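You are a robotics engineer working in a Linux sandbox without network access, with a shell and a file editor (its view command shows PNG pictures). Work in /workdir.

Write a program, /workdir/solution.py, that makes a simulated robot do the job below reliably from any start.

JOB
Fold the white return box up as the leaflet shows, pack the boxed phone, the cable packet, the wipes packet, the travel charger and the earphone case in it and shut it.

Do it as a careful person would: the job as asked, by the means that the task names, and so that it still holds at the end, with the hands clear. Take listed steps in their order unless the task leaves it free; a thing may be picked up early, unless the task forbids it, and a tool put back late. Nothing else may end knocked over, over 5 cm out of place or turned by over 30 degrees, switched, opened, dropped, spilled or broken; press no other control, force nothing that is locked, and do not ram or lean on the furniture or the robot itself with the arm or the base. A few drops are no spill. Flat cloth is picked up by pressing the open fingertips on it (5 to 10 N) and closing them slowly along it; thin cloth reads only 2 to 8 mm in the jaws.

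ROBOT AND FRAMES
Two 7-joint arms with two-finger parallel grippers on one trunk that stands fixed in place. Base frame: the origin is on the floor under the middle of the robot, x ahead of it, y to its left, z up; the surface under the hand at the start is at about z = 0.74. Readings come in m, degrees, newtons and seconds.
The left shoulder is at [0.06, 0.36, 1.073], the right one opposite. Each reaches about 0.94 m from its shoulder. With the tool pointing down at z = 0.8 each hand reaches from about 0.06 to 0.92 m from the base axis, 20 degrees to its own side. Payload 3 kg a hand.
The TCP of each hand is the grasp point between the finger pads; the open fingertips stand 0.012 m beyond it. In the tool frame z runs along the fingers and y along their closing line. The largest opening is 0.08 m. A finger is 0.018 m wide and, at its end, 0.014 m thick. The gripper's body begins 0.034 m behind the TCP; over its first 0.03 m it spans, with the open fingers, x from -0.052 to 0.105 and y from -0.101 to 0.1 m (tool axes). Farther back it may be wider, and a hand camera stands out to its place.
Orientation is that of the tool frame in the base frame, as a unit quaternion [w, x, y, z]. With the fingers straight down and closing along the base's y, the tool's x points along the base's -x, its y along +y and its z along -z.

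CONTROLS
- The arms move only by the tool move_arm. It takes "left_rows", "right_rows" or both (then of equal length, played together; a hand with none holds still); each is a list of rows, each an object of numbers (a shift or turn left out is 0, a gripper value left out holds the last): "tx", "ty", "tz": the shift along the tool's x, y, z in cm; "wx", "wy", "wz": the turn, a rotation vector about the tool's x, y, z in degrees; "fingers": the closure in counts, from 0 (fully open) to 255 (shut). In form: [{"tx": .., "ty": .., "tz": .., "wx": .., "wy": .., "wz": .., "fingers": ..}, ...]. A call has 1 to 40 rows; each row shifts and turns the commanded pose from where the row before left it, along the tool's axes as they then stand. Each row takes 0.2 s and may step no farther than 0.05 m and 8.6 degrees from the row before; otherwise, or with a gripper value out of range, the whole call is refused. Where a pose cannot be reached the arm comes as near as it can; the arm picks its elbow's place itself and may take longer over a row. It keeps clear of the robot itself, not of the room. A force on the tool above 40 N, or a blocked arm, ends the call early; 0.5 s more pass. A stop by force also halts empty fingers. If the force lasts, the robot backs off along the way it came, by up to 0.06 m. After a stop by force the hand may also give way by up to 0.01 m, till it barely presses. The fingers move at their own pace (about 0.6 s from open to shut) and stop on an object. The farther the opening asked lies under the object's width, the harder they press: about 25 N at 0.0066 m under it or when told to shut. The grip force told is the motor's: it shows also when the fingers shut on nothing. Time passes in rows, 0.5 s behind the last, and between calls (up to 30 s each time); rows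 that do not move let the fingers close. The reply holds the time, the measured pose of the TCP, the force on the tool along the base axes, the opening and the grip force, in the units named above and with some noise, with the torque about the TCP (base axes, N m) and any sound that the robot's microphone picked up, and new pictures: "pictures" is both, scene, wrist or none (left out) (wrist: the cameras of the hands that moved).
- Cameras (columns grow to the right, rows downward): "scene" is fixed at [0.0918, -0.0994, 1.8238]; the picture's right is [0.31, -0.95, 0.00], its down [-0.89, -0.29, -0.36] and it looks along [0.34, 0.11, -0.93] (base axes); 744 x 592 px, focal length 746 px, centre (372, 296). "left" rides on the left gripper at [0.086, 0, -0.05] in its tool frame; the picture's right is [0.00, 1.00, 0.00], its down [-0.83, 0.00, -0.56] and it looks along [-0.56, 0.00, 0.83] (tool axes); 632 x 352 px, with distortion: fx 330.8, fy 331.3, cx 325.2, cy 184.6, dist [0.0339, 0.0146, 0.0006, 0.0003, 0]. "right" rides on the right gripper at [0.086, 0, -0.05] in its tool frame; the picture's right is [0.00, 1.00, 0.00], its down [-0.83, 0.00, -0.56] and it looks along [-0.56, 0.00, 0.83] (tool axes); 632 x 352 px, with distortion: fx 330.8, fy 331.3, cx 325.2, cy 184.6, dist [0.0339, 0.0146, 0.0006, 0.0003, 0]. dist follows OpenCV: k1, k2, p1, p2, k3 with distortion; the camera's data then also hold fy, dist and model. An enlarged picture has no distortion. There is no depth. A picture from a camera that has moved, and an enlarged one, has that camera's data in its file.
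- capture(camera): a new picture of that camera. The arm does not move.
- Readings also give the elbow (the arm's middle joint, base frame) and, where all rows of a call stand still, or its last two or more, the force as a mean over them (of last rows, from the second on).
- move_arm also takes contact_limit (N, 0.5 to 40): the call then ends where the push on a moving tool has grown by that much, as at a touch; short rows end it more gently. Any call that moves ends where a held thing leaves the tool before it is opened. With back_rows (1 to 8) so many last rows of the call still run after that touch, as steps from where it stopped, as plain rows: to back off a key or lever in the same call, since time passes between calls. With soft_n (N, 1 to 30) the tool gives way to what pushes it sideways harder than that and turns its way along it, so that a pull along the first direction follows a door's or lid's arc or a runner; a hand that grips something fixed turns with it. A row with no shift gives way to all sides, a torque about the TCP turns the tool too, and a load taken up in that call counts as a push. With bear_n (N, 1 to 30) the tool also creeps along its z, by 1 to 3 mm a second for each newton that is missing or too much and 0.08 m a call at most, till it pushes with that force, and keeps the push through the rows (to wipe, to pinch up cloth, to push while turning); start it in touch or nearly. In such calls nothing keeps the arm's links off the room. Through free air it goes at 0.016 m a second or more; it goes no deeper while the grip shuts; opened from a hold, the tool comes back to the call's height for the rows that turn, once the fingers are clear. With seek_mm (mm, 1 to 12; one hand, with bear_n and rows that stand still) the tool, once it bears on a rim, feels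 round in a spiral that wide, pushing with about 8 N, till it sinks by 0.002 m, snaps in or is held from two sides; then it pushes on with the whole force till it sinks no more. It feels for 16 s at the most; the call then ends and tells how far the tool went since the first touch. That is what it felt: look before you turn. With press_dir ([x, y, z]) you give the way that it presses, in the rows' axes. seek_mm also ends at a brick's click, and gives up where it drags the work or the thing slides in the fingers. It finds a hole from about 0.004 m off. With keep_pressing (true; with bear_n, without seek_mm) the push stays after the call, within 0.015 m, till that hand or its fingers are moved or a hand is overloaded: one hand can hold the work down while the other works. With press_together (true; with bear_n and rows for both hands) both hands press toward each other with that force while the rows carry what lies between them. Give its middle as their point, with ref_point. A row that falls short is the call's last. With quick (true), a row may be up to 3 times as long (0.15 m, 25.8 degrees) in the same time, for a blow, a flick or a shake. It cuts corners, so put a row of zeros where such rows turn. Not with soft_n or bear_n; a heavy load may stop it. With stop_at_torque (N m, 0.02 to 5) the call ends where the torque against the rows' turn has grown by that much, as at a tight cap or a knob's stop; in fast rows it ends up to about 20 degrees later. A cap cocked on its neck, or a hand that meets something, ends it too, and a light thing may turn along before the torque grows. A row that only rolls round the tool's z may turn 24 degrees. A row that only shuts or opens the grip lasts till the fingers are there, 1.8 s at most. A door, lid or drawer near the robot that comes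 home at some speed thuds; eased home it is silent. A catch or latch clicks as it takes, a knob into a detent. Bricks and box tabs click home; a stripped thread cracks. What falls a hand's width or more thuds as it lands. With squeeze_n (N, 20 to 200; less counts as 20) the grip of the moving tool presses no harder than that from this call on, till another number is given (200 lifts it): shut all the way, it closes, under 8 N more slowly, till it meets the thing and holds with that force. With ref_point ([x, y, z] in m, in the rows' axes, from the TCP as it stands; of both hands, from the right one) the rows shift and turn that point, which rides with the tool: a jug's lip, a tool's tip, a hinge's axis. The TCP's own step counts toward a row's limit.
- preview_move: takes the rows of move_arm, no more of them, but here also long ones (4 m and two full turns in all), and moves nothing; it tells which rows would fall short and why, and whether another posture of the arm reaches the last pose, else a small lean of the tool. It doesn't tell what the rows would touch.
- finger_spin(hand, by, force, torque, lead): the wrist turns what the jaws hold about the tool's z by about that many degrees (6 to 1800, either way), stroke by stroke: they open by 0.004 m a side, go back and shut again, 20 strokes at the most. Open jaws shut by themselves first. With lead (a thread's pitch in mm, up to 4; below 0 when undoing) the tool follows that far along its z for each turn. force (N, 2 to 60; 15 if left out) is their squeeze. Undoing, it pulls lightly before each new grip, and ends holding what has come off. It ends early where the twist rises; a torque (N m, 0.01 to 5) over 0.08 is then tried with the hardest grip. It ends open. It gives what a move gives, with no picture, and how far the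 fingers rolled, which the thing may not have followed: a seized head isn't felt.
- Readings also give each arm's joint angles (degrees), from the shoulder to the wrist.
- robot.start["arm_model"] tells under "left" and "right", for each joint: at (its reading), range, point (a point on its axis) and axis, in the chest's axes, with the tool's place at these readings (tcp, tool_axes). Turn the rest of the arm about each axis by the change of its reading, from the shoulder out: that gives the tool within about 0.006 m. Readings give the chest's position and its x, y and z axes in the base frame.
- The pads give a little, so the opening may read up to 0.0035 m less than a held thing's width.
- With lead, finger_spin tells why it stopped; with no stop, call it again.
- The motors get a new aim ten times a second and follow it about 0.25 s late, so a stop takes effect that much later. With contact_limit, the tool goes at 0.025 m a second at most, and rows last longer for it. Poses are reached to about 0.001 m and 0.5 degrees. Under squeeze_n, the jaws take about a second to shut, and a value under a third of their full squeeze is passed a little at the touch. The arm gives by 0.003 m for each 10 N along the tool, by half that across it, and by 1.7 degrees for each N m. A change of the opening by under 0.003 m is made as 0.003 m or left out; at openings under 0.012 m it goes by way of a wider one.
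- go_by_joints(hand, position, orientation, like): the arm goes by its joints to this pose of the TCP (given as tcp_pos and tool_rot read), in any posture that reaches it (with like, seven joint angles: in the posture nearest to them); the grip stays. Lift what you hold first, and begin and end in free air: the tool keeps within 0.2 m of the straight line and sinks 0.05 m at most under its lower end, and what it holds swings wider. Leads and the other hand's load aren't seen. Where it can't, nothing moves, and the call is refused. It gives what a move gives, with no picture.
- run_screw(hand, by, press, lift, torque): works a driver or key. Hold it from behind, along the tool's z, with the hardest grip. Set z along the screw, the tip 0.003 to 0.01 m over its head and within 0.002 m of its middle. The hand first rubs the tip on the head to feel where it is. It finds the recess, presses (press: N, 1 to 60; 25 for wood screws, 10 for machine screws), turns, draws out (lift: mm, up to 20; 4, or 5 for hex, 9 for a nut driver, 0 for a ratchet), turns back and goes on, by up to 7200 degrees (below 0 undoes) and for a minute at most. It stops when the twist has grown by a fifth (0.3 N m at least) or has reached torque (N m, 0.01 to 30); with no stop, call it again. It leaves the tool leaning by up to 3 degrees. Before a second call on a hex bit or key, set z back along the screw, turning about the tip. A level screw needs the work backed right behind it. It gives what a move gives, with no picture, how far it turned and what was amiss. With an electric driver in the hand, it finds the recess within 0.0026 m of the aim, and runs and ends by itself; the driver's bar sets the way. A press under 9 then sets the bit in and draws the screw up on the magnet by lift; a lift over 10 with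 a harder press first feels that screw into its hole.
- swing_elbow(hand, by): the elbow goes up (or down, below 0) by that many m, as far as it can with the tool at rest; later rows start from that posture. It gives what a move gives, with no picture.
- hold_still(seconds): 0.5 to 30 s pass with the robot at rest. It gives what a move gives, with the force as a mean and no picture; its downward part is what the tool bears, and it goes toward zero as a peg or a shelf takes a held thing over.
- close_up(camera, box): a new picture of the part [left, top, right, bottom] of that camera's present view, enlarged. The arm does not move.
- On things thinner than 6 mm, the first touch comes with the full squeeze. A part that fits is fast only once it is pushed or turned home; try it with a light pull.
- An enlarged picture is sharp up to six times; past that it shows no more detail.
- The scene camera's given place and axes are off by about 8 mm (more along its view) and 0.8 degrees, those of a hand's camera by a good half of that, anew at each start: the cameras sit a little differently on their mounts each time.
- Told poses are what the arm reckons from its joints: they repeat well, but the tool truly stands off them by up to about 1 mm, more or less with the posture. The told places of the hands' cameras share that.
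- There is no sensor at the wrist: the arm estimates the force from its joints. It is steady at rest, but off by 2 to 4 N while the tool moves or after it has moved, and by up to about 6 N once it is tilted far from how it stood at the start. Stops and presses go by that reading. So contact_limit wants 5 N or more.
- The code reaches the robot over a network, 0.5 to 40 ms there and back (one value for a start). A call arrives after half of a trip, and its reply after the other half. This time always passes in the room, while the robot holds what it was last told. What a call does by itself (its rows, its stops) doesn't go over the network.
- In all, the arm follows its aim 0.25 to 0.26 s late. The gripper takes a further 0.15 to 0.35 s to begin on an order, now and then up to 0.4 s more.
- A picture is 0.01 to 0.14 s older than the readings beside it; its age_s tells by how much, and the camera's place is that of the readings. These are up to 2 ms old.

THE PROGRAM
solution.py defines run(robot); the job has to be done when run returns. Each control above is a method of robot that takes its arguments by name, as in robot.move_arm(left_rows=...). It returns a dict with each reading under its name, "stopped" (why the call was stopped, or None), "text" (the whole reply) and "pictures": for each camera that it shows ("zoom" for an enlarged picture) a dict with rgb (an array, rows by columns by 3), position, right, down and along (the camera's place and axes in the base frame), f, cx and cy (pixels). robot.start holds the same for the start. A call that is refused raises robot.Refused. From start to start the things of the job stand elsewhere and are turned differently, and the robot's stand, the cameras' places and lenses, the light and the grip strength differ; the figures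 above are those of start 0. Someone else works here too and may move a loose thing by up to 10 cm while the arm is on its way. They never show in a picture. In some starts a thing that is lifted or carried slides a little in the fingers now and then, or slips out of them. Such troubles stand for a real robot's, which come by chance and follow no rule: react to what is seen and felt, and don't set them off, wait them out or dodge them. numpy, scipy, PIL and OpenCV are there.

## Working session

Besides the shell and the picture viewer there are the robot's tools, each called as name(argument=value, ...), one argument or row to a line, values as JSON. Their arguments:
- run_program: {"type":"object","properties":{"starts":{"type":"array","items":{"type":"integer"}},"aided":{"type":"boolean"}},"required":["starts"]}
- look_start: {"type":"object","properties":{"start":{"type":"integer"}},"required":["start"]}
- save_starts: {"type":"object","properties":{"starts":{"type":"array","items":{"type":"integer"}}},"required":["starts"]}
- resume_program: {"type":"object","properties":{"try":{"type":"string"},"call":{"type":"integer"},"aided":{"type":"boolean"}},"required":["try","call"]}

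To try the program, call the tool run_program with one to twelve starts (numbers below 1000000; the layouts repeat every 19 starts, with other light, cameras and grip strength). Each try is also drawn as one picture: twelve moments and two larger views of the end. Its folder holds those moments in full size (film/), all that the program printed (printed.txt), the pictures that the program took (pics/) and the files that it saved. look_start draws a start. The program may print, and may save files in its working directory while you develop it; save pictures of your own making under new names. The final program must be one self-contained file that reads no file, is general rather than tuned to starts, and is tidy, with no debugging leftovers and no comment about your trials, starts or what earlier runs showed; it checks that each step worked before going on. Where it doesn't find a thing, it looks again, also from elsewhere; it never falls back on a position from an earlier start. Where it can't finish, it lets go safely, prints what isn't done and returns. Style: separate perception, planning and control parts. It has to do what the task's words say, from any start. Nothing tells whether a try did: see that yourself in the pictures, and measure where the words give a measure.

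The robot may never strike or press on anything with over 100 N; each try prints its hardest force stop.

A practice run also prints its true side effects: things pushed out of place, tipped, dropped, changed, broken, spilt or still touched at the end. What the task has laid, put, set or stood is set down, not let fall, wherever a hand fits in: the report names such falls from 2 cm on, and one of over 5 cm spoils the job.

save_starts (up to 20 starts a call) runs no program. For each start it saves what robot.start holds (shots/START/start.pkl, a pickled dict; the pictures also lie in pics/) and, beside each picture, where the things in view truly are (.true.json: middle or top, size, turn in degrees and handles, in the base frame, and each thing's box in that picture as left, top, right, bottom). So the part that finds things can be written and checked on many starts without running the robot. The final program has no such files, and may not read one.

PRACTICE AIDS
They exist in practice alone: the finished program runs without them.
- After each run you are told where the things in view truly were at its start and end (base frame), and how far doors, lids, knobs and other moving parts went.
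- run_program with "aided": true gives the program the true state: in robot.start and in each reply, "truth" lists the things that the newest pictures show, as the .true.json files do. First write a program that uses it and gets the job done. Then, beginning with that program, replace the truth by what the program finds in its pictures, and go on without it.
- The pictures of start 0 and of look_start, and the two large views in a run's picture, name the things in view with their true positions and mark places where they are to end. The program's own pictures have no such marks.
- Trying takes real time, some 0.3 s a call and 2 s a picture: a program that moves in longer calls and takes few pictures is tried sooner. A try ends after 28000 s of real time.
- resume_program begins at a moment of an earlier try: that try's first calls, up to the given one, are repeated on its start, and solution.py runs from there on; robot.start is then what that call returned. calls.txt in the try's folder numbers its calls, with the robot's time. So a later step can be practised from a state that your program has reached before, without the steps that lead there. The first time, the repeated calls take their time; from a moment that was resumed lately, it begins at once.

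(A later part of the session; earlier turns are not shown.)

```bash
cd /workdir/dev/src; cat 0_head.py 5_arms.py 6_work.py 7_fold.py
```

```text
"""Fold the white return box as its leaflet shows, pack five things in it and shut it.

Lengths are in metres and angles in degrees. The box frame has its origin on the table under the
middle of the box's floor, x across the box, y toward the lid and z up.
"""
import itertools
from collections import namedtuple

import cv2
import numpy as np
from scipy.optimize import least_squares
from scipy.spatial.transform import Rotation

# ======================================================================================
# Geometry
# ======================================================================================

MM = 0.001
X, Y, UP = np.eye(3)
TABLE_Z = 0.74
HANDS = ('left', 'right')
SIDE = {'left': 1, 'right': -1}
OTHER = {'left': 'right', 'right': 'left'}


class Failed(Exception):
    """A step did not work."""


def vec(*values):
    return np.array(values, float)


def unit(v):
    return np.asarray(v, float) / np.linalg.norm(v)


def cos_sin(angle):
    return np.cos(np.radians(angle)), np.sin(np.radians(angle))


def wrap(angle, period=360):
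    return (angle + period / 2) % period - period / 2


def ramp(value, low, high):
    """0 up to `low`, 1 from `high` on, and linear between."""
    return float(np.clip((value - low) / (high - low), 0, 1))


def turn(axis, angle):
    """Matrix of a turn about a unit axis."""
    x, y, z = axis
    k = np.array([[0, -z, y], [z, 0, -x], [-y, x, 0]])
    c, s = cos_sin(angle)
    return np.eye(3) + s * k + (1 - c) * k @ k


def from_rotvec(v):
    return Rotation.from_rotvec(np.radians(v)).as_matrix()


def to_rotvec(matrix):
    return np.degrees(Rotation.from_matrix(matrix).as_rotvec())


def edge_normals(polygon):
    """Outward unit normals of the edges of a convex polygon, each from a corner to the next."""
    along = np.roll(polygon, -1, 0) - polygon
    normals = np.column_stack([along[:, 1], -along[:, 0]]) / np.linalg.norm(along, axis=1)[:, None]
    return normals * np.sign(((polygon - polygon.mean(0)) * normals).sum(1))[:, None]


def outside(points, polygon):
    """About how far points lie outside a convex polygon in the xy plane; below 0 inside."""
    normals = edge_normals(polygon[:, :2])
    return (points[..., :2] @ normals.T - (polygon[:, :2] * normals).sum(1)).max(-1)


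def polygon_gap(a, b):
    """About how far two convex polygons in the xy plane lie apart; below 0 where they overlap."""
    def one_way(p, q):
        normals = edge_normals(p[:, :2])
        return ((q[:, :2] @ normals.T).min(0) - (p[:, :2] * normals).sum(1)).max()
    return max(one_way(a, b), one_way(b, a))


def rectangle(x0, x1, y0, y1):
    return np.array([[x0, y0, 0], [x1, y0, 0], [x1, y1, 0], [x0, y1, 0]], float)


class Frame(namedtuple('Frame', 'x y yaw')):
    """A place and heading on the table."""

    @property
    def origin(self):
        return vec(self.x, self.y, TABLE_Z)

    @property
    def axes(self):
        return turn(UP, self.yaw)

    def to_base(self, points):
        return np.asarray(points) @ self.axes.T + self.origin

    def from_base(self, points):
        return (np.asarray(points) - self.origin) @ self.axes



# ======================================================================================
# Control: the arms
# ======================================================================================

def row_between(start, end):
    shift, twist = (end.position - start.position) @ start.axes * 100, to_rotvec(start.axes.T @ end.axes)
    row = dict(zip(('tx', 'ty', 'tz', 'wx', 'wy', 'wz'), map(float, (*shift, *twist))))
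    if end.opening is not None:
        row['fingers'] = int(round(255 * (1 - np.clip(end.opening / OPEN, 0, 1))))
    return row


class Arms:
    """Moves the hands through poses in the base frame and keeps the latest readings."""

    def __init__(self, robot):
        self.robot, self.readings, self.clicks = robot, robot.start, 0
        self.aims = {hand: self.pose(hand) for hand in HANDS}

    def call(self, control, **arguments):
        try:
            reply = getattr(self.robot, control)(**arguments)
        except self.robot.Refused as refusal:
            raise Failed('%s was refused: %s' % (control, refusal))
        self.readings = {**self.readings, **reply}
        self.clicks += reply['text'].count('click')
        return reply

    def pose(self, hand):
        axes = Rotation.from_quat(np.roll(self.readings[hand + '_tool_rot'], -1)).as_matrix()
        return Pose(vec(*self.readings[hand + '_tcp_pos']), axes, self.readings[hand + '_gripper_width'])

    def posture(self, hand):
        return Posture(hand, self.readings[hand + '_joint angles'])

    def force(self, hand):
        return vec(*self.readings[hand + '_ft_force'])

    def picture(self, hand):
        return self.call('capture', camera=hand)['pictures'][hand]

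    def wait(self, seconds):
        self.call('hold_still', seconds=seconds)

    def attempt(self, ways, step=0.04, **options):
        """Move the hands together through their poses; return why they stopped early, or None."""
        poses = {hand: interpolate(hand, self.aims[hand], ways[hand], step) for hand in ways}
        count = max(map(len, poses.values()))
        for first in range(0, count, 40):
            for hand in ways:
                part = (poses[hand] + poses[hand][-1:] * count)[first:min(count, first + 40)]
                options[hand + '_rows'] = [row_between(*pair) for pair in zip([self.aims[hand]] + part, part)]
                self.aims[hand] = part[-1].opened(None)
            reply = self.call('move_arm', **options)
            reason = reply['stopped'] or ('out of reach' if 'out of reach' in reply['text'] else None)
            if reason:
                self.aims = {hand: self.pose(hand).opened(None) for hand in HANDS}
                return reason
        return None

    def move(self, ways, step=0.04, **options):
        reason = self.attempt(ways, step, **options)
        if reason:
            raise Failed('the %s hand stopped: %s' % (' or '.join(ways), reason))

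    def swing(self, way, pose):
        """Take an arm by its joints through postures, the last of which puts the hand at `pose`."""
        hand, postures = way[0].hand, joint_steps(way, 50)
        if pose.opening is not None and abs(pose.opening - self.pose(hand).opening) > 2 * MM:
            self.move({hand: [STILL.opened(pose.opening)]})
        for posture in postures:
            aim = pose if posture is postures[-1] else posture.pose()
            quaternion = np.roll(Rotation.from_matrix(aim.axes).as_quat(), 1)
            reply = self.call('go_by_joints', hand=hand, position=aim.position.tolist(),
                              orientation=quaternion.tolist(), like=posture.joints.tolist())
            self.aims[hand] = (self.pose(hand) if reply['stopped'] else aim).opened(None)
            if reply['stopped']:
                raise Failed('the %s arm stopped: %s' % (hand, reply['stopped']))


# ======================================================================================
# Control: skills that all steps share
# ======================================================================================

class Worker:
    """Keeps what is known of the table, and looks, travels and holds the box down."""

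    def __init__(self, robot):
        self.arms = Arms(robot)
        self.eyes = Eyes(self.arms)
        self.room = self.planner = self.box = self.held = None
        self.things, self.packed = {}, []
        self.fallen = {}  # the things that have left the fingers unasked, with their levels and tilts
        self.expected = {}  # the folds that are being worked on, with the angles that they should get

    @property
    def front_hand(self):
        return 'left' if abs(wrap(self.box.frame.yaw)) > 90 else 'right'

    @property
    def lid_hand(self):
        return OTHER[self.front_hand]

    @property
    def near(self):
        """The box's x or -x, whichever points toward the robot."""
        return X * SIDE[self.front_hand]

    def insist(self, what, action, done=None, tries=3):
        """Do the action until it goes through and, if there is a test for that, until it is done."""
        for _ in range(tries):
            if done and done():
                return
            try:
                action()
                if not done:
                    return
            except Failed as failure:
                print('Trouble %s: %s.' % (what, failure))
                self.let_go()
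        if not (done and done()):
            raise Failed('no success in %s' % what)

    # ---- moving ----

    def in_base(self, poses):
        return [pose.to_base(self.box.frame) for pose in poses]

    def go(self, hand, poses, **options):
        """Move through poses given in the box frame."""
        self.arms.move({hand: self.in_base(poses)}, **options)

    def here(self, hand):
        return self.arms.pose(hand).from_base(self.box.frame)

    def felt(self, hand):
        return self.arms.force(hand) @ self.box.frame.axes

    def floor_under(self, frame):
        """How high a thing at this frame lies over the table."""
        x, y, _ = self.box.frame.from_base(frame.origin)
        return BOARD if abs(x) < 0.1 and abs(y) < 0.08 else 0.0

    def level(self, name):
        return self.fallen[name][0] if name in self.fallen else self.floor_under(self.things[name])

    def obstacles(self, apart=None):
        """Points on the box and on the things, but for one."""
        things = [THINGS[name].points(frame) + UP * self.level(name) for name, frame in self.things.items() if name != apart]
        folding = [self.box.folded(self.expected).points(family(*self.expected))] if self.expected else []
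        return np.concatenate([self.box.points(set(PANELS) - {'floor'}), *folding, *things])

    def rise(self, hand):
        """Take the hand straight up until it is clear of what is near."""
        aim, now = self.arms.aims[hand], self.arms.pose(hand)
        height = clear_height(now.position, self.obstacles())
        if aim.position[2] < height - 5 * MM:
            self.arms.move({hand: [Pose(now.position + UP * 2 * MM), Pose(now.position).at_height(height)]})

    def travel(self, hand, poses, twist=0):
        """Go through free air to above the first of these poses, into a posture that suits them all."""
        obstacles, other = self.obstacles(), self.arms.posture(OTHER[hand])
        poses = from_above(poses, obstacles)
        posture, margin = self.planner.posture_for(hand, poses, other, twist)
        if margin < TIGHT:
            raise Failed('the %s arm has no room there' % hand)
        self.rise(hand)
        way, margin = self.planner.trip(self.arms.posture(hand), posture, other, obstacles)
        if margin < TIGHT:
            raise Failed('the %s arm finds no way there' % hand)
        self.arms.swing(way, poses[0])

    def approach(self, hand, poses, twist=30):
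        """Travel to above the first of these poses in the box frame."""
        self.travel(hand, self.in_base([pose for pose in poses if pose.position is not None]), twist)

    def visit(self, hand, pose, twist=0):
        """Travel to a pose in free air, unless the hand is there."""
        now = self.arms.pose(hand)
        if np.linalg.norm(now.position - pose.position) > 0.012 or np.abs(now.axes - pose.axes).max() > 0.05:
            self.travel(hand, [pose], twist)

    def retire(self, hand, number=0):
        self.visit(hand, outlook(hand, number))

    def watch(self, hand, spot=None):
        """Go to where the hand's camera sees the box from the hand's own side, or a raised lid from the near side."""
        spot, box = spot or self.held, self.box.folded(self.expected)
        slope = box.fold('back') + box.fold('lid')
        place, camera = (-0.13 * Y, -Y) if hand == self.front_hand else ((spot.watch if spot else 0.2) * Y, Y)
        if hand == self.lid_hand and slope > 12:
            place, camera = (spot.watch if spot else 0.18) * Y + 0.04 * self.near, self.near
        height = max(0.16, self.obstacles()[:, 2].max() - TABLE_Z + 0.06)
        self.visit(hand, Pose(place + UP * height, tool(camera), OPEN).to_base(self.box.frame), 30)

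    def let_go(self):
        """Open both hands and take them up, clear of everything."""
        self.forget_hold()
        for hand in HANDS:
            opening = self.arms.pose(hand).opening
            self.arms.attempt({hand: [STILL.opened(min(OPEN, opening + 0.012))]})
            self.rise(hand)

    # ---- looking ----

    def sight_nearby(self, view, name):
        """A sighting of a thing not far from where it was, or None."""
        frame = self.things[name]
        return sight_thing(view, name, lambda place: np.linalg.norm(place - frame.origin) < 0.16 and self.room.bears(place),
                           self.floor_under(frame), name in self.fallen)

    def note(self, name, seen):
        before = self.things.get(name, seen.frame)
        self.things[name] = seen.frame._replace(yaw=before.yaw + wrap(seen.frame.yaw - before.yaw, 180))
        if name in self.fallen:
            self.fallen[name] = seen.level, seen.tilt

    def notice(self, view):
        """Note where the things on the table lie, as far as this view shows them whole."""
        for name in self.things:
            if name not in self.packed:
                seen = self.sight_nearby(view, name)
                if seen and seen.whole > 0.9:
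                    self.note(name, seen)

    def look(self, *hands):
        """Find the box anew from where these hands are, and if need be from other places."""
        guess = self.box.folded(self.expected)
        springy = ['back', 'lid'] * ('back' in guess.folds and not guess.fold('tip'))
        angles = {name: (self.box.fold(name), guess.fold(name)) for name in [*self.expected, *springy]}
        spans = {name: (min(pair) - 10, max(pair) + 12) for name, pair in angles.items()}
        views, start = [self.eyes.view(hand) for hand in hands], self.here(hands[0]).opened(OPEN)
        for shift in (self.near * 0.07 + UP * 0.06, -self.near * 0.06 + UP * 0.06, UP * 0.16, None):
            found = locate_box(views, guess, spans)
            if found:
                self.box, self.expected = found, {}
                return self.notice(views[0])
            other = self.arms.posture(OTHER[hands[0]])
            if shift is not None and self.planner.room_for(hands[0], self.in_base([start.shifted(shift)]), other) >= EASY:
                self.approach(hands[0], [start.shifted(shift)])
                views.append(self.eyes.view(hands[0]))
        raise Failed('the box is not in sight')

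    def inspect(self, spot=None):
        """Look at the box with both hands, each from its own side."""
        self.release()
        middle = self.box.frame.to_base(0.03 * Y)
        for hand in sorted(HANDS, key=lambda hand: SIDE[hand] * (self.arms.pose(hand).position - middle)[1]):
            self.watch(hand, spot if spot and hand != self.holder(spot) else None)
        self.look(self.lid_hand, self.front_hand)

    # ---- holding the box down ----

    def holder(self, spot):
        return self.lid_hand if spot.camera[1] > 0 else self.front_hand

    def hold(self, spot):
        """Press the box down with one hand, watched by the other, which is returned."""
        def stayed():
            self.look(worker)
            return np.linalg.norm(self.box.frame.origin - frame.origin) < 8 * MM

        hand = self.holder(spot)
        worker = OTHER[hand]
        for _ in range(3):
            if self.held is not spot:
                self.inspect(spot)
                frame = self.box.frame
                self.approach(hand, [spot.pose()], spot.twist)
                if stayed():
                    self.press(hand, spot)
                    if not stayed():
                        self.release()
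            if self.held is spot:
                return worker
        raise Failed('the box does not stay under the hand')

    def press(self, hand, spot):
        pose = spot.pose()
        rise = self.box.fold('back') + 10 if spot is ON_LID_ROOT else 0
        way_down = [spot.pose(angle).shifted(UP * 0.012) for angle in np.linspace(rise, 0, 1 + int(rise / 8))]
        self.go(hand, [way_down[0].at_height(self.here(hand).position[2]), way_down[0].shifted(UP * 0.03)])
        self.go(hand, way_down + [pose.shifted(UP * 5 * MM)], contact_limit=12)
        self.go(hand, [pose.shifted(UP * MM)])
        before = self.felt(hand)
        pose = pose.shifted(-UP * 6 * MM)
        self.go(hand, [pose], step=3.5 * MM)
        push = self.felt(hand) - before
        deeper = np.clip((spot.force - push[2]) / max(push[2], 8) * 6 * MM, -3 * MM, 7 * MM)
        self.go(hand, [pose.shifted(vec(*push[:2] / 4000, -deeper))], step=3 * MM)
        if (self.felt(hand) - before)[2] < spot.force / 2:
            raise Failed('the hand does not bear on the box')
        self.held = spot
        if spot is ON_LID_ROOT and 'back' in self.box.folds:
            self.box = self.box.folded({'tip': self.box.fold('back') + 1, 'back': 0, 'lid': 1})

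    def forget_hold(self):
        """Once the hand is off, a tray that has reared up drops back and raises the lid instead."""
        self.held = None
        if self.box.fold('tip'):
            self.box = self.box.folded({'back': self.box.fold('tip'), 'lid': 8, 'tip': 0})

    def release(self):
        """Take the holding hand off the box and back to its own side."""
        if self.held:
            spot, lid_was_down = self.held, self.box.fold('tip')
            self.forget_hold()
            if lid_was_down:
                self.watch(self.lid_hand, spot)
            self.watch(self.holder(spot))


# ======================================================================================
# Control: folding and shutting the box
# ======================================================================================

CREASE_TIME = 6  # seconds that a fold is kept over-bent, so that it springs back less
PINCH_WIDTHS = 9.55, 9.7, 9.4, 9.55, 10.1, 9.1  # mm between the jaws at which the tabs may meet their slots
SHUT = {'back': 90, 'lid': 90, 'flap': 90}
LOCKED = {'front': 90, 'top': 87, 'inner': 93, ('side', 1): 89, ('side', -1): 89}


class Folder(Worker):
    """The steps of the leaflet."""

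    def fold_until(self, name, angle, spot, action, expected):
        """Work on a panel, with the box held down at a spot, until it rests at this angle or beyond."""
        def attempt():
            hand = self.hold(spot)
            if not done():
                self.expected = expected
                action(hand)
                self.watch(hand)
                self.look(hand)

        def done():
            return self.box.fold(name) >= angle

        self.insist('folding the %s' % (name if isinstance(name, str) else name[0]), attempt, done, 5)

    def lift(self, name, edge, spot, angle=9):
        """Raise a flat panel off the table by pressing a finger's pad against its edge."""
        def pad_end(hand):
            pose = self.here(hand)
            point = pose.position + pose.axes @ vec(0, np.sign(pose.axes[:, 1] @ edge.out) * OPEN / 2, TIP)
            return (point - edge.hinge) @ edge.out - edge.width, point[2]

        def action(hand):
            way_in = [edge.pad(edge.width + 7 * MM, z * MM) for z in (50, 20, 8, 3, 0, -1.5)]
            self.approach(hand, way_in + edge.lift(0, 0, 0, 52))
            self.go(hand, way_in[:2])
            self.go(hand, way_in[2:])
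            table, before, depth = pad_end(hand)[1], self.felt(hand) @ edge.out, 2.5 * MM
            self.go(hand, [edge.pad(edge.width + d * MM, table - z * MM) for d, z in ((3, 1), (1, 1.5), (-1, 2))]
                    + [edge.pad(edge.width - depth, table - 2.5 * MM)])
            for _ in range(4):
                slack, force = pad_end(hand)[0], self.felt(hand) @ edge.out - before
                squeeze = slack + depth
                more = (17.5 - force) / np.clip(force / max(squeeze, 0.5 * MM), 1800, 7000)
                if force > 11:
                    break
                depth += min(more, 3 * MM)
                self.go(hand, [edge.pad(edge.width - depth, table - 2.5 * MM)])
            arc = edge.lift(np.clip(slack, -5 * MM, 4 * MM), np.clip(squeeze + more, 2 * MM, 11 * MM), table, 52)
            self.go(hand, arc + [edge.pad(edge.width + 7 * MM, edge.width / 2 + 0.03, 0)])

        self.fold_until(name, angle, spot, action, {name: 20})

    def bend(self, name, edge, spot, top, angle):
        """Push a raised panel over to `top` from outside, so that it springs back to `angle` or beyond."""
        def action(hand):
            start = np.clip(self.box.fold(name), 8, 70) + 2
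            first = edge.bend(start).shifted(edge.out * 7 * MM)
            arc = [edge.bend(a) for a in (*np.linspace(start, top - 20, 10), *np.linspace(top - 15, top, 6))]
            self.approach(hand, [first] + arc)
            self.go(hand, [first])
            self.go(hand, arc)
            self.arms.wait(CREASE_TIME)
            self.go(hand, [edge.bend(a) for a in np.linspace(top, 55, 5)] + [edge.bend(55).shifted(UP * 0.04)])
            self.box = self.box.folded({ear: -15 for ear in family(name) - {name}})

        self.fold_until(name, angle, spot, action, {name: angle + 4})

    def fold_sides(self):
        sides = int(self.near[0]), -int(self.near[0])
        for k in sides:
            self.lift(('side', k), side_edge(k, -0.065), ON_FLOOR)
        for k in sides[::-1]:
            self.bend(('side', k), side_edge(k, 0.02), ON_LID, 160, 84)

    def fold_ears(self, end, spot):
        def action(hand):
            cramped = self.box.frame.to_base(k * 0.1 * X)[0] < 0.45
            way_in, pinch, way_out = ear_paths(k, end, np.clip(self.box.fold(name) - 15, -15, 50), cramped)
            self.approach(hand, way_in)
            self.go(hand, way_in[:2])
            self.go(hand, way_in[2:], step=0.01)
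            self.go(hand, [pinch])
            self.arms.wait(CREASE_TIME)
            self.go(hand, way_in[-1:])
            self.go(hand, way_out)

        for k in int(self.near[0]), -int(self.near[0]):
            name = 'ear', k, end
            self.fold_until(name, 80, spot, action, {name: 90})

    def raise_front_wall(self):
        def action(hand):
            way_in, carry, way_back = front_paths(self.near)
            self.approach(hand, way_in + carry)
            self.go(hand, [way_in[0].shifted(UP * 0.02)])
            self.go(hand, way_in)
            self.go(hand, [STILL.opened(0)], squeeze_n=30)
            self.go(hand, carry)
            self.arms.wait(3)
            self.go(hand, way_back + [STILL.opened(0.05)])
            self.box = self.box.folded({'top': 5})

        self.lift('inner', inner_edge(self.near), ON_REAR_FLOOR)
        self.fold_until('front', 30, ON_REAR_FLOOR, action, {'front': 45, 'inner': 28})

    def lock_front_wall(self):
        """Roll the inner wall over the ears, pinch the two walls until the tabs are over their slots, and press."""
        def squeeze(hand, poses, **options):
            self.arms.attempt({hand: self.in_base(poses)}, **options)

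        def seat(hand, clicks):
            aim = vec(0, -0.079, 0.016)
            for _ in range(8):
                squeeze(hand, [Pose(aim)], step=2 * MM)
                self.arms.wait(1)
                if self.arms.clicks >= clicks:
                    return True
                force = self.felt(hand)
                aim = aim + vec(force[0] / 6000, 0, -np.clip((35 - np.linalg.norm(force)) / 3000, 0, 3 * MM))
            return False

        def action(hand):
            path = (reroll_path if self.box.fold('top') > 30 else roll_path)(self.near)
            clicks, give = self.arms.clicks + 2, 1.35 * MM
            self.approach(hand, path)
            self.go(hand, path[:2])
            self.go(hand, path[2:-13], squeeze_n=35)
            self.box = self.box.folded({'top': 35})
            self.go(hand, path[-13:])
            self.arms.wait(3)
            for width in np.array(PINCH_WIDTHS) * MM:
                for _ in range(3):
                    squeeze(hand, [Pose(vec(0, -0.078, 0.029), None, 0.015)] + [STILL] * 3)
                    squeeze(hand, [Pose(vec(0, -0.079, 0.022), None, width - give)] + [STILL] * 6)
                    error = self.arms.pose(hand).opening - width
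                    if abs(error) < 0.36 * MM:
                        break
                    give += 0.5 * np.clip(error, -MM, MM)
                if seat(hand, clicks):
                    self.box, self.expected = self.box.folded(LOCKED), {}
                    break
            self.go(hand, [STILL.opened(0.04), STILL, STILL])

        self.fold_until('front', LOCKED['front'], ON_LID, action, {'front': 50, 'inner': 75})

    def raise_lid(self):
        """Stand the back wall and the lid up, with the flap's raised edge as the handle."""
        def action(hand):
            path = stand_path(self.box, 92)
            self.approach(hand, path)
            self.go(hand, path)
            self.arms.wait(1)
            self.go(hand, path[:-6:-1] + [path[-5].shifted(Y * 0.12)])

        self.lift('flap', flap_edge(self.near), ON_LID_HINGE, 15)
        self.fold_until('back', 12, ON_WALL_LEANING, action, {'back': 21, 'lid': 10})

    def push_out(self):
        """Push the tray away from the robot, if the wings are to be folded farther out."""
        def distance():
            return wings_frame(self.room, self.box.frame).x - self.box.frame.x

        def action():
            self.inspect()
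            self.retire(self.lid_hand)
            path = push_path(self.near, distance())
            self.approach(self.front_hand, path)
            self.go(self.front_hand, path[:1])
            self.go(self.front_hand, path[1:], step=6 * MM)
            self.box = self.box.moved(self.box.frame._replace(x=self.box.frame.x + distance()))
            self.inspect()

        self.insist('pushing the box out', action, lambda: self.box.frame.x > 0.47 or distance() < 0.01)

    def fold_lid_rims(self):
        self.push_out()
        for k in int(self.near[0]), -int(self.near[0]):
            self.lift(('wing', k), wing_edge(k, 0.226), ON_LID_ROOT)
            self.bend(('wing', k), wing_edge(k, 0.253), ON_LID_ROOT, 152, 81)
        self.bend('flap', flap_edge(Y), ON_LID_ROOT, 108, 54)

    def crease_lid(self):
        """Stand the lid up and bend it forward, so that it stays half raised."""
        hand = self.hold(ON_WALL_LEANING)
        path = stand_path(self.box, 90) + crease_path((90, lid) for lid in np.linspace(5, 43, 7))
        self.approach(hand, path)
        self.expected = {'back': 33, 'lid': 19}
        self.go(hand, path)
        self.arms.wait(3)
        self.go(hand, crease_path([(90, 35), (90, 25), (75, 22), (60, 22), (45, 20), (30, 20)]))
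        self.go(hand, [self.here(hand).shifted(vec(0, 0.04, 0.04))])
        self.watch(hand)
        self.look(hand)

    def tuck_lid(self):
        """Lower the lid with one hand while the other bends the flap in behind the front wall."""
        front, hand, near = self.front_hand, self.hold(ON_WALL_LEANING), self.near
        back, lid = min(30, self.box.fold('back')), self.box.fold('lid')
        swing = [on_lid(near, b, max(lid, 15 + b / 6), 0.135, 35) for b in np.linspace(back, 90, 8)]
        swing += [on_lid(near, 90, *values) for values in ((36, 0.12, 36), (41, 0.1, 40), (45, 0.085, 45))]
        first = swing[0].shifted(Y * 0.03)
        self.approach(hand, [first] + swing + [caliper(near, lid) for lid in (50, 93, 50)] + swing[-1:])
        self.go(hand, [first.shifted(UP * 0.04), first])
        self.expected = {'back': 36, 'lid': 45}
        self.go(hand, swing)
        self.held = None
        self.go(front, [self.here(front).shifted(by * MM) for by in (UP * 3, vec(0, -30, 8))]
                + [Pose(vec(0, -0.14, 0.11), None, 0.06)])
        self.go(hand, [caliper(near, 50).shifted(Y * 4 * MM), caliper(near, 56)], step=0.01)
        self.go(front, [on_flap(56, 55).shifted(vec(0, -0.02, 0.012)), on_flap(56, 55)])
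        folds = [(56, flap) for flap in (60, 70, 80, 90, 98, 105, 105)]
        folds += [(58, 107), (60, 108), (63, 108), (66, 108), (66, 108), (69, 108), (72, 107), (75, 106), (75, 106)]
        away = [on_flap(75, 106).shifted(by * MM) for by in (vec(0, -4, 0), vec(0, -38, 10))]
        self.arms.move({front: self.in_base([on_flap(*pair) for pair in folds] + away),
                        hand: self.in_base([caliper(near, lid) for lid in [*(pair[0] for pair in folds), 77, 79]])})
        self.go(hand, [caliper(near, lid) for lid in (85, 90, 93)], step=3 * MM)
        self.arms.wait(CREASE_TIME)
        self.go(hand, [caliper(near, 93).shifted(vec(0, 3, 5) * MM)])
        self.go(hand, [self.here(hand).at_height(0.15)])
        self.check_shut()

    def check_shut(self):
        """See from the front that the lid has stayed down."""
        self.arms.wait(3)
        self.watch(self.front_hand)
        views = [self.eyes.view(self.front_hand)]
        box = locate_box(views, self.box.folded(SHUT), {'back': (78, 98), 'lid': (78, 100)})
        if not (box and box.fold('back') + box.fold('lid') > 173 and board_share(views, box, 'lid') > 0.7):
            raise Failed('the lid has sprung open')
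        self.box, self.expected = box, {}

    def shut(self):
        self.insist('creasing the lid', self.crease_lid)
        self.insist('shutting the lid', self.tuck_lid)
```

```bash
cd /workdir/dev/src; cat 4_plan.py
```

```text
# ======================================================================================
# Planning: ways for the arms
# ======================================================================================

EASY, TIGHT = -0.0015, -0.012  # the margin that counts as room enough, and the least that the arms may move with
OUTLOOKS = [(0.45, 0.33, 1.15, 0), (0.36, 0.25, 1.2, 10), (0.33, 0.3, 1.1, 0), (0.42, 0.2, 1.25, 0)]


def outlook(hand, number=0):
    """A pose high over the hand's own side of the table, to look from and to wait in."""
    x, y, z, lean = OUTLOOKS[number]
    return Pose(vec(x, SIDE[hand] * y, z), tool(-X, X, lean), OPEN)


def heading(hand, axes):
    """Tool axes as a turn about the vertical, within the range that the hand's wrist covers, and the rest."""
    across = np.cross(axes[:, 2], -UP)
    upright = from_rotvec(across / max(np.linalg.norm(across), 1e-9) * np.degrees(np.arccos(min(1, -axes[2, 2])))) @ axes
    middle = 180 - 80 * SIDE[hand]
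    angle = middle + wrap(np.degrees(np.arctan2(upright[1, 0], upright[0, 0])) - middle)
    return angle, turn(UP, -angle) @ axes


def interpolate(hand, start, poses, step=0.04):
    """The way through these poses in steps that each make one row."""
    rows = []
    for pose in poses:
        end = Pose(*(old if new is None else new for old, new in zip(start[:2], pose)), pose.opening)
        (first, rest), (last, new_rest) = heading(hand, start.axes), heading(hand, end.axes)
        tilt = to_rotvec(rest.T @ new_rest)
        count = max(np.linalg.norm(end.position - start.position) / step, np.hypot(np.linalg.norm(tilt), last - first) / 8)
        for share in np.linspace(0, 1, max(1, int(np.ceil(count - 1e-6))) + 1)[1:]:
            rows.append(Pose(start.position + (end.position - start.position) * share,
                             turn(UP, first + (last - first) * share) @ rest @ from_rotvec(tilt * share), end.opening))
        start = end
    return rows


def clear_height(place, obstacles, radius=0.15, under=0.055):
    """How high the TCP must be at a place for the hand, and all that hangs `under` it within `radius`, to be clear."""
    distance = np.linalg.norm(obstacles[:, :2] - place[:2], axis=1)
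    return max(obstacles[distance < radius, 2].max(initial=TABLE_Z + 0.005) + under,
               obstacles[distance < 0.125, 2].max(initial=TABLE_Z) - 0.02)


def from_above(poses, obstacles):
    """These poses with the way down to the first and the way up from the last."""
    first, last = (pose.at_height(max(clear_height(pose.position, obstacles), pose.position[2]))
                   for pose in (poses[0], Pose(poses[-1].position)))
    return [first, *poses, last]


def joint_steps(postures, step):
    """The way through these postures, with no joint turning farther than `step` at a time."""
    return [Posture(a.hand, joints) for a, b in zip(postures, postures[1:])
            for joints in np.linspace(a.joints, b.joints, 2 + int(np.abs(b.joints - a.joints).max() / step))[1:]]


class Planner:
    """Finds postures and ways that keep the arms off the table, the wall, the leaflet, each other and given points.

    Each comes with its margin: the room to spare, which is below 0 where there is less than is wanted.
    """

    def __init__(self, room, points=np.zeros((0, 3))):
        self.room, self.points = room, points

    def clearance(self, posture, other):
        balls = posture.balls()
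        gaps = np.linalg.norm(balls[:, None] - other.balls(), axis=2) - BALL_RADII[:, None] - BALL_RADII
        return min((gaps - np.where(np.outer(BALL_LINKS == 6, BALL_LINKS == 6), 0.01, 0.024)).min(),
                   (balls[:, 1] - BALL_RADII).min() - self.room.right - 0.008,
                   (balls[:, 2] - BALL_RADII).min() - TABLE_Z - 0.005,
                   (self.room.leaflet_gap(balls) - BALL_RADII).min(),
                   (np.linalg.norm(self.points[:, None] - balls, axis=2) - BALL_RADII).min(initial=1) - 0.012)

    def follow(self, posture, rows, other, enough):
        """The least margin on the way through these rows, down to `enough`; a joint's degree counts as 1.5 mm."""
        least = np.inf
        for row in rows:
            posture = posture.toward(row)
            if not posture:
                return -np.inf
            least = min(least, self.clearance(posture, other), (posture.play() - 8) * 1.5 * MM, (posture.ease() - 0.06) * 0.1)
            if least < enough:
                break
        return least

    def posture_for(self, hand, poses, other=None, twist=0):
        """The posture in which to begin these poses, as near `twist` as leaves room for them all, and its margin."""
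        other = other or Posture.solve(OTHER[hand], outlook(OTHER[hand]))
        rows, best, score = poses[:1], (None, 2 * TIGHT), 2 * TIGHT
        for row in interpolate(hand, poses[0], poses, 0.02):
            if np.abs(row.position - rows[-1].position).max() > 0.008 or np.abs(row.axes - rows[-1].axes).max() > 0.05:
                rows.append(row)
        for posture in sorted(Posture.all_for(hand, poses[0]), key=lambda posture: abs(posture.twist - twist)):
            cost = abs(posture.twist - twist) * 0.03 * MM
            if score + cost >= 0:
                break
            margin = min(0, self.follow(posture, rows, other, score + cost))
            if margin - cost > score:
                best, score = (posture, margin), margin - cost
        return best

    def room_for(self, hand, poses, other=None):
        return self.posture_for(hand, poses, other)[1]

    def trip(self, start, end, other, obstacles):
        """Postures for the empty hand to pass on the way from one to another, and the margin on that way."""
        def margin(posture):
            pose, balls = posture.pose(), posture.balls()
            near = obstacles[np.linalg.norm(obstacles - pose.position, axis=1) < 0.3]
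            gaps = [pose.gap(near), (np.linalg.norm(near[::5, None] - balls, axis=2) - BALL_RADII).min()] if len(near) else []
            tips = pose.tip_corners()
            return min(self.clearance(posture, other), self.room.leaflet_gap(tips).min() - 0.01,
                       tips[:, 2].min() - TABLE_Z - 0.03, pose.position[0] - 0.25, min(gaps, default=1) - 0.02)

        def detours():
            yield []
            own = Y * SIDE[start.hand]
            for shift in (UP * 0.06, vec(-0.05, 0, 0.06), own * 0.08 + UP * 0.06, vec(-0.05, 0, 0.15), own * 0.2, own * 0.32):
                first, last = (posture.toward(posture.pose().shifted(shift)) for posture in (start, end))
                yield from ([first], [last], [first, last])
            hub = Pose(vec(min(0.52, self.room.leaflet.x - 0.2), SIDE[start.hand] * 0.26, TABLE_Z + 0.25), end.pose().axes)
            for posture in sorted(Posture.all_for(start.hand, hub), key=lambda posture: abs(posture.twist))[:12:2]:
                yield from ([posture], [start.toward(start.pose().shifted(UP * 0.06)), posture])

        wanted, best = min(0, margin(start) - 2 * MM, margin(end) - 2 * MM), (None, -np.inf)
        for detour in detours():
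            if all(posture and posture.play() > 2 for posture in detour):
                way = [start, *detour, end]
                least = min(map(margin, joint_steps(way, 5))) - wanted
                best = max(best, (way, least), key=lambda choice: choice[1])
                if least >= 0:
                    break
        return best


# ======================================================================================
# Planning: the folds, in the box frame
# ======================================================================================

BACK_HINGE = vec(0, 81.5, 1.5) * MM
WALL, LID = 53 * MM, 153.5 * MM


def way(angle):
    """The unit vector that rises from +y by this angle."""
    return vec(0, *cos_sin(angle))


def touching(point, axes, edge=(0, 0), opening=None):
    """The pose that puts a spot of the fingertips, given by its tool x and y, on a point."""
    return Pose(point - axes @ vec(*edge, TIP), axes, opening)


def pressing(point, axes):
    """The pose that puts the lowest line of the open fingertips on a point."""
    corners = Pose(np.zeros(3), axes, OPEN).tip_corners()
    return Pose(point - corners[corners[:, 2] < corners[:, 2].min() + 1e-4].mean(0), axes, OPEN)


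class Edge(namedtuple('Edge', 'hinge out width camera')):
    """A panel as a hand meets it: a point of its hinge, its way out and width, and where the camera faces."""

    def pad(self, reach, height, lean=2.5, opening=OPEN):
        """The pose with the end of the outer finger's pad that far from the hinge and that high."""
        axes = tool(self.camera, self.out, lean)
        side = np.sign(axes[:, 1] @ self.out)
        return touching(self.hinge + self.out * reach + UP * height, axes, (0, side * opening / 2), opening)

    def lift(self, slack, squeeze, table, top):
        """The arc that raises the panel by friction, pressing `squeeze` into its edge at first, and the way back."""
        def arc(angle, press, low, lean=2.5):
            c, s = cos_sin(angle)
            return self.pad(slack + (self.width - press) * c, table + (self.width - press) * s - low, lean)

        angles = list(np.degrees(vec(0, 4, 8, 13, 18) * MM / self.width))
        angles += list(np.linspace(angles[-1], top, 6)[1:])
        up = [arc(a, squeeze * (1 - ramp(a, 20, 55)), (2.5 + 4 * ramp(a, 0, 45)) * MM, 2.5 + 12 * ramp(a, 15, 60))
              for a in angles]
        back = [arc(a, -gap * MM, 6 * MM) for a, gap in ((top - 12, 0), (top / 2, 3), (top / 3, 7))]
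        return up + [STILL] * 5 + back

    def behind(self, angle):
        """Reach and height of a fingertip that pushes the panel to this angle from outside."""
        c, s = cos_sin(angle)
        if angle <= 90:
            return self.width * c + 1.5 * MM, max(self.width * s - 9.5 * MM, 3 * MM)
        arm = self.width - 11 * MM
        return arm * c + 1.5 * MM * s, 1.5 * MM + arm * s - 1.5 * MM * c

    def bend(self, angle):
        """The pose that pushes the panel to this angle with a pad, or with the fingers' side if they face that way."""
        reach, height = self.behind(angle)
        if self.camera @ self.out < 0.5:
            return self.pad(reach, height, 0)
        return touching(self.hinge + self.out * reach + UP * height, tool(self.camera), (-HALF_FINGER, 0), 0.04)


class Hold(namedtuple('Hold', 'y z camera lean force twist watch')):
    """Where and how hard the open fingertips press the box down, and at which y the other hand watches.

    The hand leans toward its camera's side.
    """

    def pose(self, rise=0.0):
        """The pose at the spot; `rise` swings the spot up about the back hinge."""
        point = BACK_HINGE + turn(X, rise) @ (vec(0, self.y, self.z) - BACK_HINGE)
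        return pressing(point, tool(self.camera, self.camera, self.lean))


ON_FLOOR = Hold(0, BOARD, Y, 25, 26, 55, -0.13)
ON_REAR_FLOOR = Hold(0.04, BOARD, Y, 25, 24, 55, -0.13)
ON_LID = Hold(0.165, BOARD, Y, 15, 25, 40, -0.13)
ON_LID_HINGE = Hold(0.139, BOARD, -Y, 25, 26, 55, 0.29)
ON_LID_ROOT = Hold(0.159, BOARD, -Y, 25, 26, 55, 0.29)
ON_WALL = Hold(-0.078, 0.057, -Y, 0, 28, 45, 0.16)
ON_WALL_LEANING = Hold(-0.08, 0.056, -Y, 35, 25, 30, 0.18)


def side_edge(k, y):
    return Edge(vec(k * 0.1015, y, 0), k * X, WALL, -Y)


def wing_edge(k, y):
    return Edge(vec(k * 0.097, y, 0), k * X, 0.0455, Y)


def flap_edge(camera):
    return Edge(vec(0, 0.288, 0), Y, 0.045, camera)


def inner_edge(camera):
    return Edge(vec(0, -0.138, 0), -Y, 0.055, camera)


def ear_paths(k, end, start, cramped, top=153):
    """Fold an ear in with the inner finger while the outer one backs the side wall: way in, last pose, way out.

    Close to the robot, where the arm is `cramped`, the hand leans over the box at first.
    """
    opening, height, wall = 0.054, 0.02, 0.1025

    def contact(angle):
        c, s = cos_sin(angle)
        arm = 0.051 - 0.007 * ramp(angle, 0, 100)  # sliding toward the hinge keeps the ear's foot off the board
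        return wall - arm * s + 1.5 * MM * c, 0.078 + arm * c + 1.5 * MM * s + HALF_FINGER

    def push(angle):
        x, y = contact(angle)
        axes = tool(end * Y, k * X, 11 * (1 - ramp(angle, 60, 100)))
        axes = turn(end * X, 12 * cramped * (1 - ramp(angle, 0, 40))) @ axes
        point = vec(k * (x + FINGER_THICKNESS * (1 - ramp(angle, 80, 100))), end * y, height)
        width = opening - 0.034 * (1 - ramp(angle, 0, 50))
        return touching(point, axes, (0, -np.sign(axes[0, 1] * k) * width / 2), width)

    x, y = contact(top)
    last = Pose(vec(k * (x + wall + MM) / 2, end * y, height + TIP), tool(end * Y), opening)
    first = push(start).shifted(k * X * 0.008)
    way_in = [first.at_height(0.085), first] + [push(angle) for angle in np.linspace(start + 10, 115, 11)] + [last]
    way_out = [push(angle) for angle in np.linspace(115, 70, 4)] + [Pose(push(70).position + UP * 0.06, last.axes)]
    return way_in, last.opened(wall + MM - x), way_out


def front_paths(near):
    """Stand the lifted inner wall up and close in on it; then carry the front wall upright by it, and back a little."""
    edge = inner_edge(near)

    def stand(angle, opening=OPEN):
        c, s = cos_sin(angle)
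        return edge.pad(edge.width * c + 1.5 * MM, max(edge.width * s - 0.017, 2 * MM), opening=opening)

    def carry(angle):
        c, s = cos_sin(angle)
        return Pose(vec(0, -0.0815 - 0.0575 * c, 0.055 * s + 0.036 + TIP), tool(near))

    way_in = [edge.pad(edge.width + 6 * MM, 2 * MM)] + [stand(angle) for angle in np.linspace(10, 85, 8)]
    way_in += [STILL] * 2 + [stand(85, opening) for opening in np.linspace(0.07, 0.02, 6)] + [carry(0).opened(0.012)]
    return way_in, [carry(angle) for angle in np.linspace(0, 88, 12)], [carry(75), carry(60)]


def roll_path(near):
    """Push the front wall upright and roll the inner wall over the ears, until both stand between the fingers."""
    def finger(y, z, opening):
        return touching(vec(0, y - opening / 2, z), tool(near), opening=opening)

    def raised(angle, back=0.0):
        c, s = cos_sin(angle)
        return finger(-0.097 - 0.1115 * c - 1.5 * MM * s - back, max(0.1115 * s - 0.0145, 0.014), 0)

    def rolled(angle, wall, top, opening):
        _, y, z = (vec(0, -0.0815, 0.0015) + WALL * way(180 - wall) + 6.5 * MM * way(180 - wall - top)
                   + 1.5 * MM * way(180 - angle))
        c, s = cos_sin(angle)
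        if angle <= 90:
            arm = 0.036 + 0.007 * angle / 90
            return finger(y + arm * s - FINGER_THICKNESS, z + arm * c, opening)
        arm = 0.0295 + 0.0115 * ramp(angle, 90, 140)
        return finger(y + arm * s, z + arm * c, opening)

    stations = [(15, 72, 10, 20), (30, 80, 10, 44), (45, 85, 10, 44), (60, 87, 10, 44), (70, 88, 15, 44),
                (80, 88, 15, 44), (90, 88, 15, 44), (100, 88, 20, 44), (110, 88, 25, 44), (120, 88, 30, 44),
                (130, 88, 40, 40), (140, 88, 50, 34), (150, 88, 60, 28), (165, 89, 70, 20)]
    path = [raised(35, 6 * MM).at_height(0.142), raised(35, 6 * MM)] + [raised(angle) for angle in np.linspace(35, 75, 5)]
    for i, (angle, wall, top, opening) in enumerate(stations):
        path += [rolled(angle, wall, top, opening * MM)] + [STILL] * (2 if i in (3, 6, 9, 11, 13) else 0)
    return path + [finger(-0.0783, 0.016, 0)]


def reroll_path(near):
    """Bring the front wall back between the fingers, after it has sprung open with the inner wall rolled over."""
    edge, path = Edge(vec(0, -0.0815, 0), -Y, WALL, near), roll_path(near)
    first = edge.bend(35).shifted(-Y * 8 * MM)
    push = [edge.bend(angle) for angle in np.linspace(35, 88, 8)]
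    reach_over = [edge.pad(3.5 * MM, z * MM, lean, opening * MM) for z, lean, opening in (
        (44, 16, 80), (45, 24, 68), (45, 24, 56), (45, 24, 46), (45, 24, 44), (45, 24, 44), (42, 12, 44), (40, 0, 42))]
    return [first.at_height(0.142), first] + push + reach_over + path[-8:]


def push_path(near, distance):
    """Push the tray away from the robot by its near side wall."""
    return [touching(near * (0.104 - by) + vec(0, 0.02, 0.018), tool(near), (-HALF_FINGER, 0), 0.06)
            for by in (-0.012, distance, distance - 0.012)]


def lid_point(back, lid, along):
    """The point of the lid's outer face that lies this far from its hinge, at these folds."""
    return BACK_HINGE + WALL * way(back) + along * way(back + lid) + 1.5 * MM * way(back + lid - 90)


def stand_path(box, top):
    """Get the fingers' side under the lid's far end and swing it up about the back hinge, to this angle."""
    root = lid_point(box.fold('back'), box.fold('lid'), LID)
    slope = box.fold('back') + box.fold('lid') + box.fold('flap')
    upright = slope > 60  # an upright flap would catch behind the hand's body, unless the hand leans away from it
    end = (root if upright else root + 0.0445 * way(slope)) - BACK_HINGE
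    radius, first = np.linalg.norm(end), np.degrees(np.arctan2(end[2], end[1]))

    def arc(angle, inward=0.0):
        lean = 12 + (22 if upright else 6) * (1 - ramp(angle, 30, 70))
        point = BACK_HINGE + (radius - inward) * way(angle)
        below = 0.013 + 0.009 * ramp(angle, 45, 75) if upright else 0.022 + 0.012 * ramp(angle, 12, 35)
        return touching(point - min(below, point[2] - 0.009) * way(90 - lean), tool(Y, Y, lean), (-HALF_FINGER, 0), 0.06)

    start = arc(first).shifted(Y * 0.018)
    rise = [arc(angle, 4 * MM * (1 - ramp(angle, 20, 50))) for angle in np.linspace(first + 3, top, 20)]
    return [start.at_height(start.position[2] + 0.08), start, arc(first), arc(first, 4 * MM)] + rise


def crease_path(folds):
    """Push the lid with the fingers' side through these pairs of back and lid folds."""
    return [touching(lid_point(back, lid, 0.132), tool(Y, Y, 12), (-HALF_FINGER, 0)) for back, lid in folds]


def on_lid(near, back, lid, along, lean, inner=False):
    """The open hand astride the back wall, its leading fingertip on the lid by its outer or inner edge."""
    axes = tool(near, Y, lean)
    half = OPEN / 2 + (0 if inner else FINGER_THICKNESS)
    return touching(lid_point(back, lid, along), axes, (0, -np.sign(axes[1, 1]) * half), OPEN)


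def caliper(near, lid):
    """One fingertip holds the lid at this fold while the other finger backs the back wall."""
    c, s = cos_sin(lid)
    return on_lid(near, 90, lid, (OPEN * cos_sin(97 - lid)[0] - 2 * MM + 1.5 * MM * c) / s, 97 - lid, inner=True)


def on_flap(lid, flap):
    """The front hand's fingertips against the flap's outer face."""
    root = BACK_HINGE + WALL * UP + LID * way(90 + lid)
    point = root + (0.032 - 0.005 * ramp(lid, 60, 75)) * way(90 + lid + flap) + 1.5 * MM * way(lid + flap)
    return touching(point, tool(-Y, -Y, 35), (-HALF_FINGER, 0), 0.06)


# ======================================================================================
# Planning: the work place, and where the things are taken and put
# ======================================================================================

BLANK = np.array([(99, -196), (155, -138), (155, 138), (143, 264), (81, 333),
                  (-81, 333), (-143, 264), (-155, 138), (-155, -138), (-99, -196)]) @ np.eye(2, 3) * MM

# Where a thing goes: the jaws close over its length (0) or width (1), along the box's x or y, off its middle by a share.
Slot = namedtuple('Slot', 'x y span closing offset')
SLOTS = {'wipes packet': Slot(-20 * MM, -37 * MM, 1, X, 0),
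         'earphone case': Slot(-68.5 * MM, -15.5 * MM, 0, Y, 0),
         'travel charger': Slot(71 * MM, 21 * MM, 0, Y, 0),
         'cable packet': Slot(48.5 * MM, -25.5 * MM, 1, Y, -0.125),
         'boxed phone': Slot(-22 * MM, 43 * MM, 1, Y, 0)}
GRIP_HEIGHT = 8.5 * MM  # of the fingertips over a thing's foot
ATTITUDES = (0, 0), (15, 0), (30, 0), (30, 20), (30, -20), (35, 35), (35, -35)


def slot_frame(name, frame):
    """A packed thing's frame, for the box at `frame`; it may as well lie turned by 180 degrees."""
    slot = SLOTS[name]
    yaw = 90 * ((slot.closing @ Y > 0.5) == (slot.span == 0))
    return Frame(*frame.to_base(vec(slot.x, slot.y, 0))[:2], frame.yaw + yaw)


def work_frame(room, now, reach=0.255):
    """Where to fold: square between the hands, with room for them to work within `reach` before the leaflet.

    The near panels' edges either lie well on the table or stand well over its edge.
    """
    yaw = 180 * round(now.yaw / 180)
    y = -0.035 * np.sign(cos_sin(yaw)[0])
    hand = vec(0, y, TABLE_Z + 0.045) + np.outer(np.linspace(-0.15, 0.15, 9), Y)
    xs = [x for x in np.arange(room.near + 0.168, 0.61, 0.003) if room.leaflet_gap(hand + X * (x + reach)).min() > 0.002]
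    return Frame(min(xs, key=lambda x: abs(x - max(0.53, room.near + 0.185)), default=room.near + 0.134), y, yaw)


def wings_frame(room, now):
    """Where to fold the lid's wings: farther out, if the near one would be too close to the robot for the arm."""
    frame = work_frame(room, now)
    return frame if frame.x > 0.47 else work_frame(room, now, 0.212)


def frames_between(start, end, count):
    return [Frame(*values) for values in np.linspace(start, (end.x, end.y, start.yaw + wrap(end.yaw - start.yaw)), count)]


def cage(k, cameras, gap):
    """Shut fingers in two opposite inner corners of the flat blank, for the front hand and the lid hand."""
    poses = []
    for corner, out, camera in zip(((k * 0.099, -0.138), (-k * 0.098, 0.281)), ((k, -1), (-k, 1)), cameras):
        axes = tool(camera)
        half = np.abs(axes @ vec(HALF_FINGER, FINGER_THICKNESS, 0))[:2]
        poses.append(touching(vec(*(corner + (half + gap) * out), MM), axes, opening=0))
    return poses


def cage_way(pose, frames):
    """A hand's way into its corner from where it can look, along with the blank, and out."""
    return ([pose.shifted(UP * 0.09).opened(OPEN).to_base(frames[0])] + [pose.to_base(frame) for frame in frames]
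            + [pose.shifted(UP * 0.05).to_base(frames[-1])])


class Grip(namedtuple('Grip', 'hand pose width widest tilt', defaults=[np.eye(3)])):
    """How a hand holds a thing: its pose in the thing's frame, and the least and greatest width between the jaws.

    To take a thing that does not lie level, the hand may share its `tilt`.
    """

    def at(self, frame, height=0.0):
        return self.pose.to_base(frame).shifted(UP * height)


def grips(name, frame, hand, spans, offset=0.0, attitudes=((0, 0),), spare=0.024):
    """Grips on a thing that lies at `frame`, for pairs of a lean and a skew, with the jaws open by `spare` more than it.

    The hand leans to or from the shoulder, or from the wall. Jaws that stand askew turn the thing as they close.
    """
    size = THINGS[name].size
    home = unit(frame.from_base(SHOULDER * vec(1, -SIDE[hand], 1)) * vec(1, 1, 0))
    for (lean, skew), span, k in itertools.product(attitudes, spans, (1, -1)):
        c, s = cos_sin(abs(skew))
        across, widest = turn(UP, skew) @ (Y, X)[span], (size[span] + 2 * HALF_FINGER * s) / c
        homeward = across * np.sign(across @ home)
        for toward in [homeward] if skew or not lean else [home, homeward, -home, Y @ frame.axes]:
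            pose = Pose(across * offset * size[1 - span], tool(k * across, toward, lean), min(OPEN, widest + spare))
            pose = pose.shifted(UP * ((3 * MM if lean else GRIP_HEIGHT) - pose.tip_corners()[:, 2].min()))
            if widest < OPEN - 0.015 and pose.opened(size[span] - 0.027).tip_corners()[:, 2].max() < size[2] - 4 * MM:
                yield Grip(hand, pose, size[span], widest)


def carry_path(way_points, grip, thing, obstacles):
    """Poses along a way that hold the thing as low as it and the hand safely clear the obstacles."""
    radius = np.linalg.norm(thing.size[:2]) / 2 + np.linalg.norm(grip.pose.position[:2]) + 0.015
    rows = interpolate(grip.hand, way_points[0], way_points, 0.025)
    heights = [clear_height(row.position, obstacles, radius, grip.pose.position[2] + 0.012) for row in rows]
    heights = [max(h - 0.025 * max(0, abs(i - j) - 1) for j, h in enumerate(heights)) for i in range(len(rows))]
    return [row.at_height(height).opened(None) for row, height in zip(rows, heights)]


def carry_ways(room, box, grip, thing, start, end, obstacles):
    """Ways to carry a thing, straight or past a side of the box: the low and short ones first."""
    middle = interpolate(grip.hand, start, [end], 0.02)
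    middle = middle[len(middle) // 2]
    corners = [box.frame.to_base(vec(k * 0.19, y, 0)) for k in (1, -1) for y in (0.08, 0.2)]
    routes = [[start, end]] + [[start, middle._replace(position=c), end] for c in corners if room.inset(c) > 0.04]
    paths = [carry_path(route, grip, thing, obstacles) for route in routes]
    return sorted(paths, key=lambda path: sum(pose.position[2] - TABLE_Z for pose in path[:-1])
                  + 10 * max(pose.position[2] for pose in path))


def parking_places(room, name, frame, zones):
    """Free places for a thing, clear of these polygons and unlike each other; the near and handy ones come first."""
    def cost(place):
        return (np.hypot(place.x - frame.x, place.y - frame.y) + abs(place.yaw - frame.yaw) / 1500
                + 2 * max(0, place.x - 0.66) + 2 * max(0, 0.42 - place.x) + 2 * max(0, room.right + 0.2 - place.y))

    yaws = [frame.yaw] + [frame.yaw + wrap(yaw - frame.yaw, 180) for yaw in (0, 90)]
    grid = itertools.product(np.arange(room.near, 0.8, 0.015), np.arange(room.right + 0.13, room.left, 0.015), yaws)
    given = []
    for place in sorted((Frame(*values) for values in grid), key=cost):
        corners = THINGS[name].footprint(place)
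        if (room.inset(corners).min() > 0.015 and room.leaflet_gap(corners).min() > 0.06
                and all(polygon_gap(corners, zone) > 0.042 for zone in zones)
                and all(np.hypot(p.x - place.x, p.y - place.y) > 0.05 or p.yaw != place.yaw for p in given)):
            given.append(place)
            yield place
```

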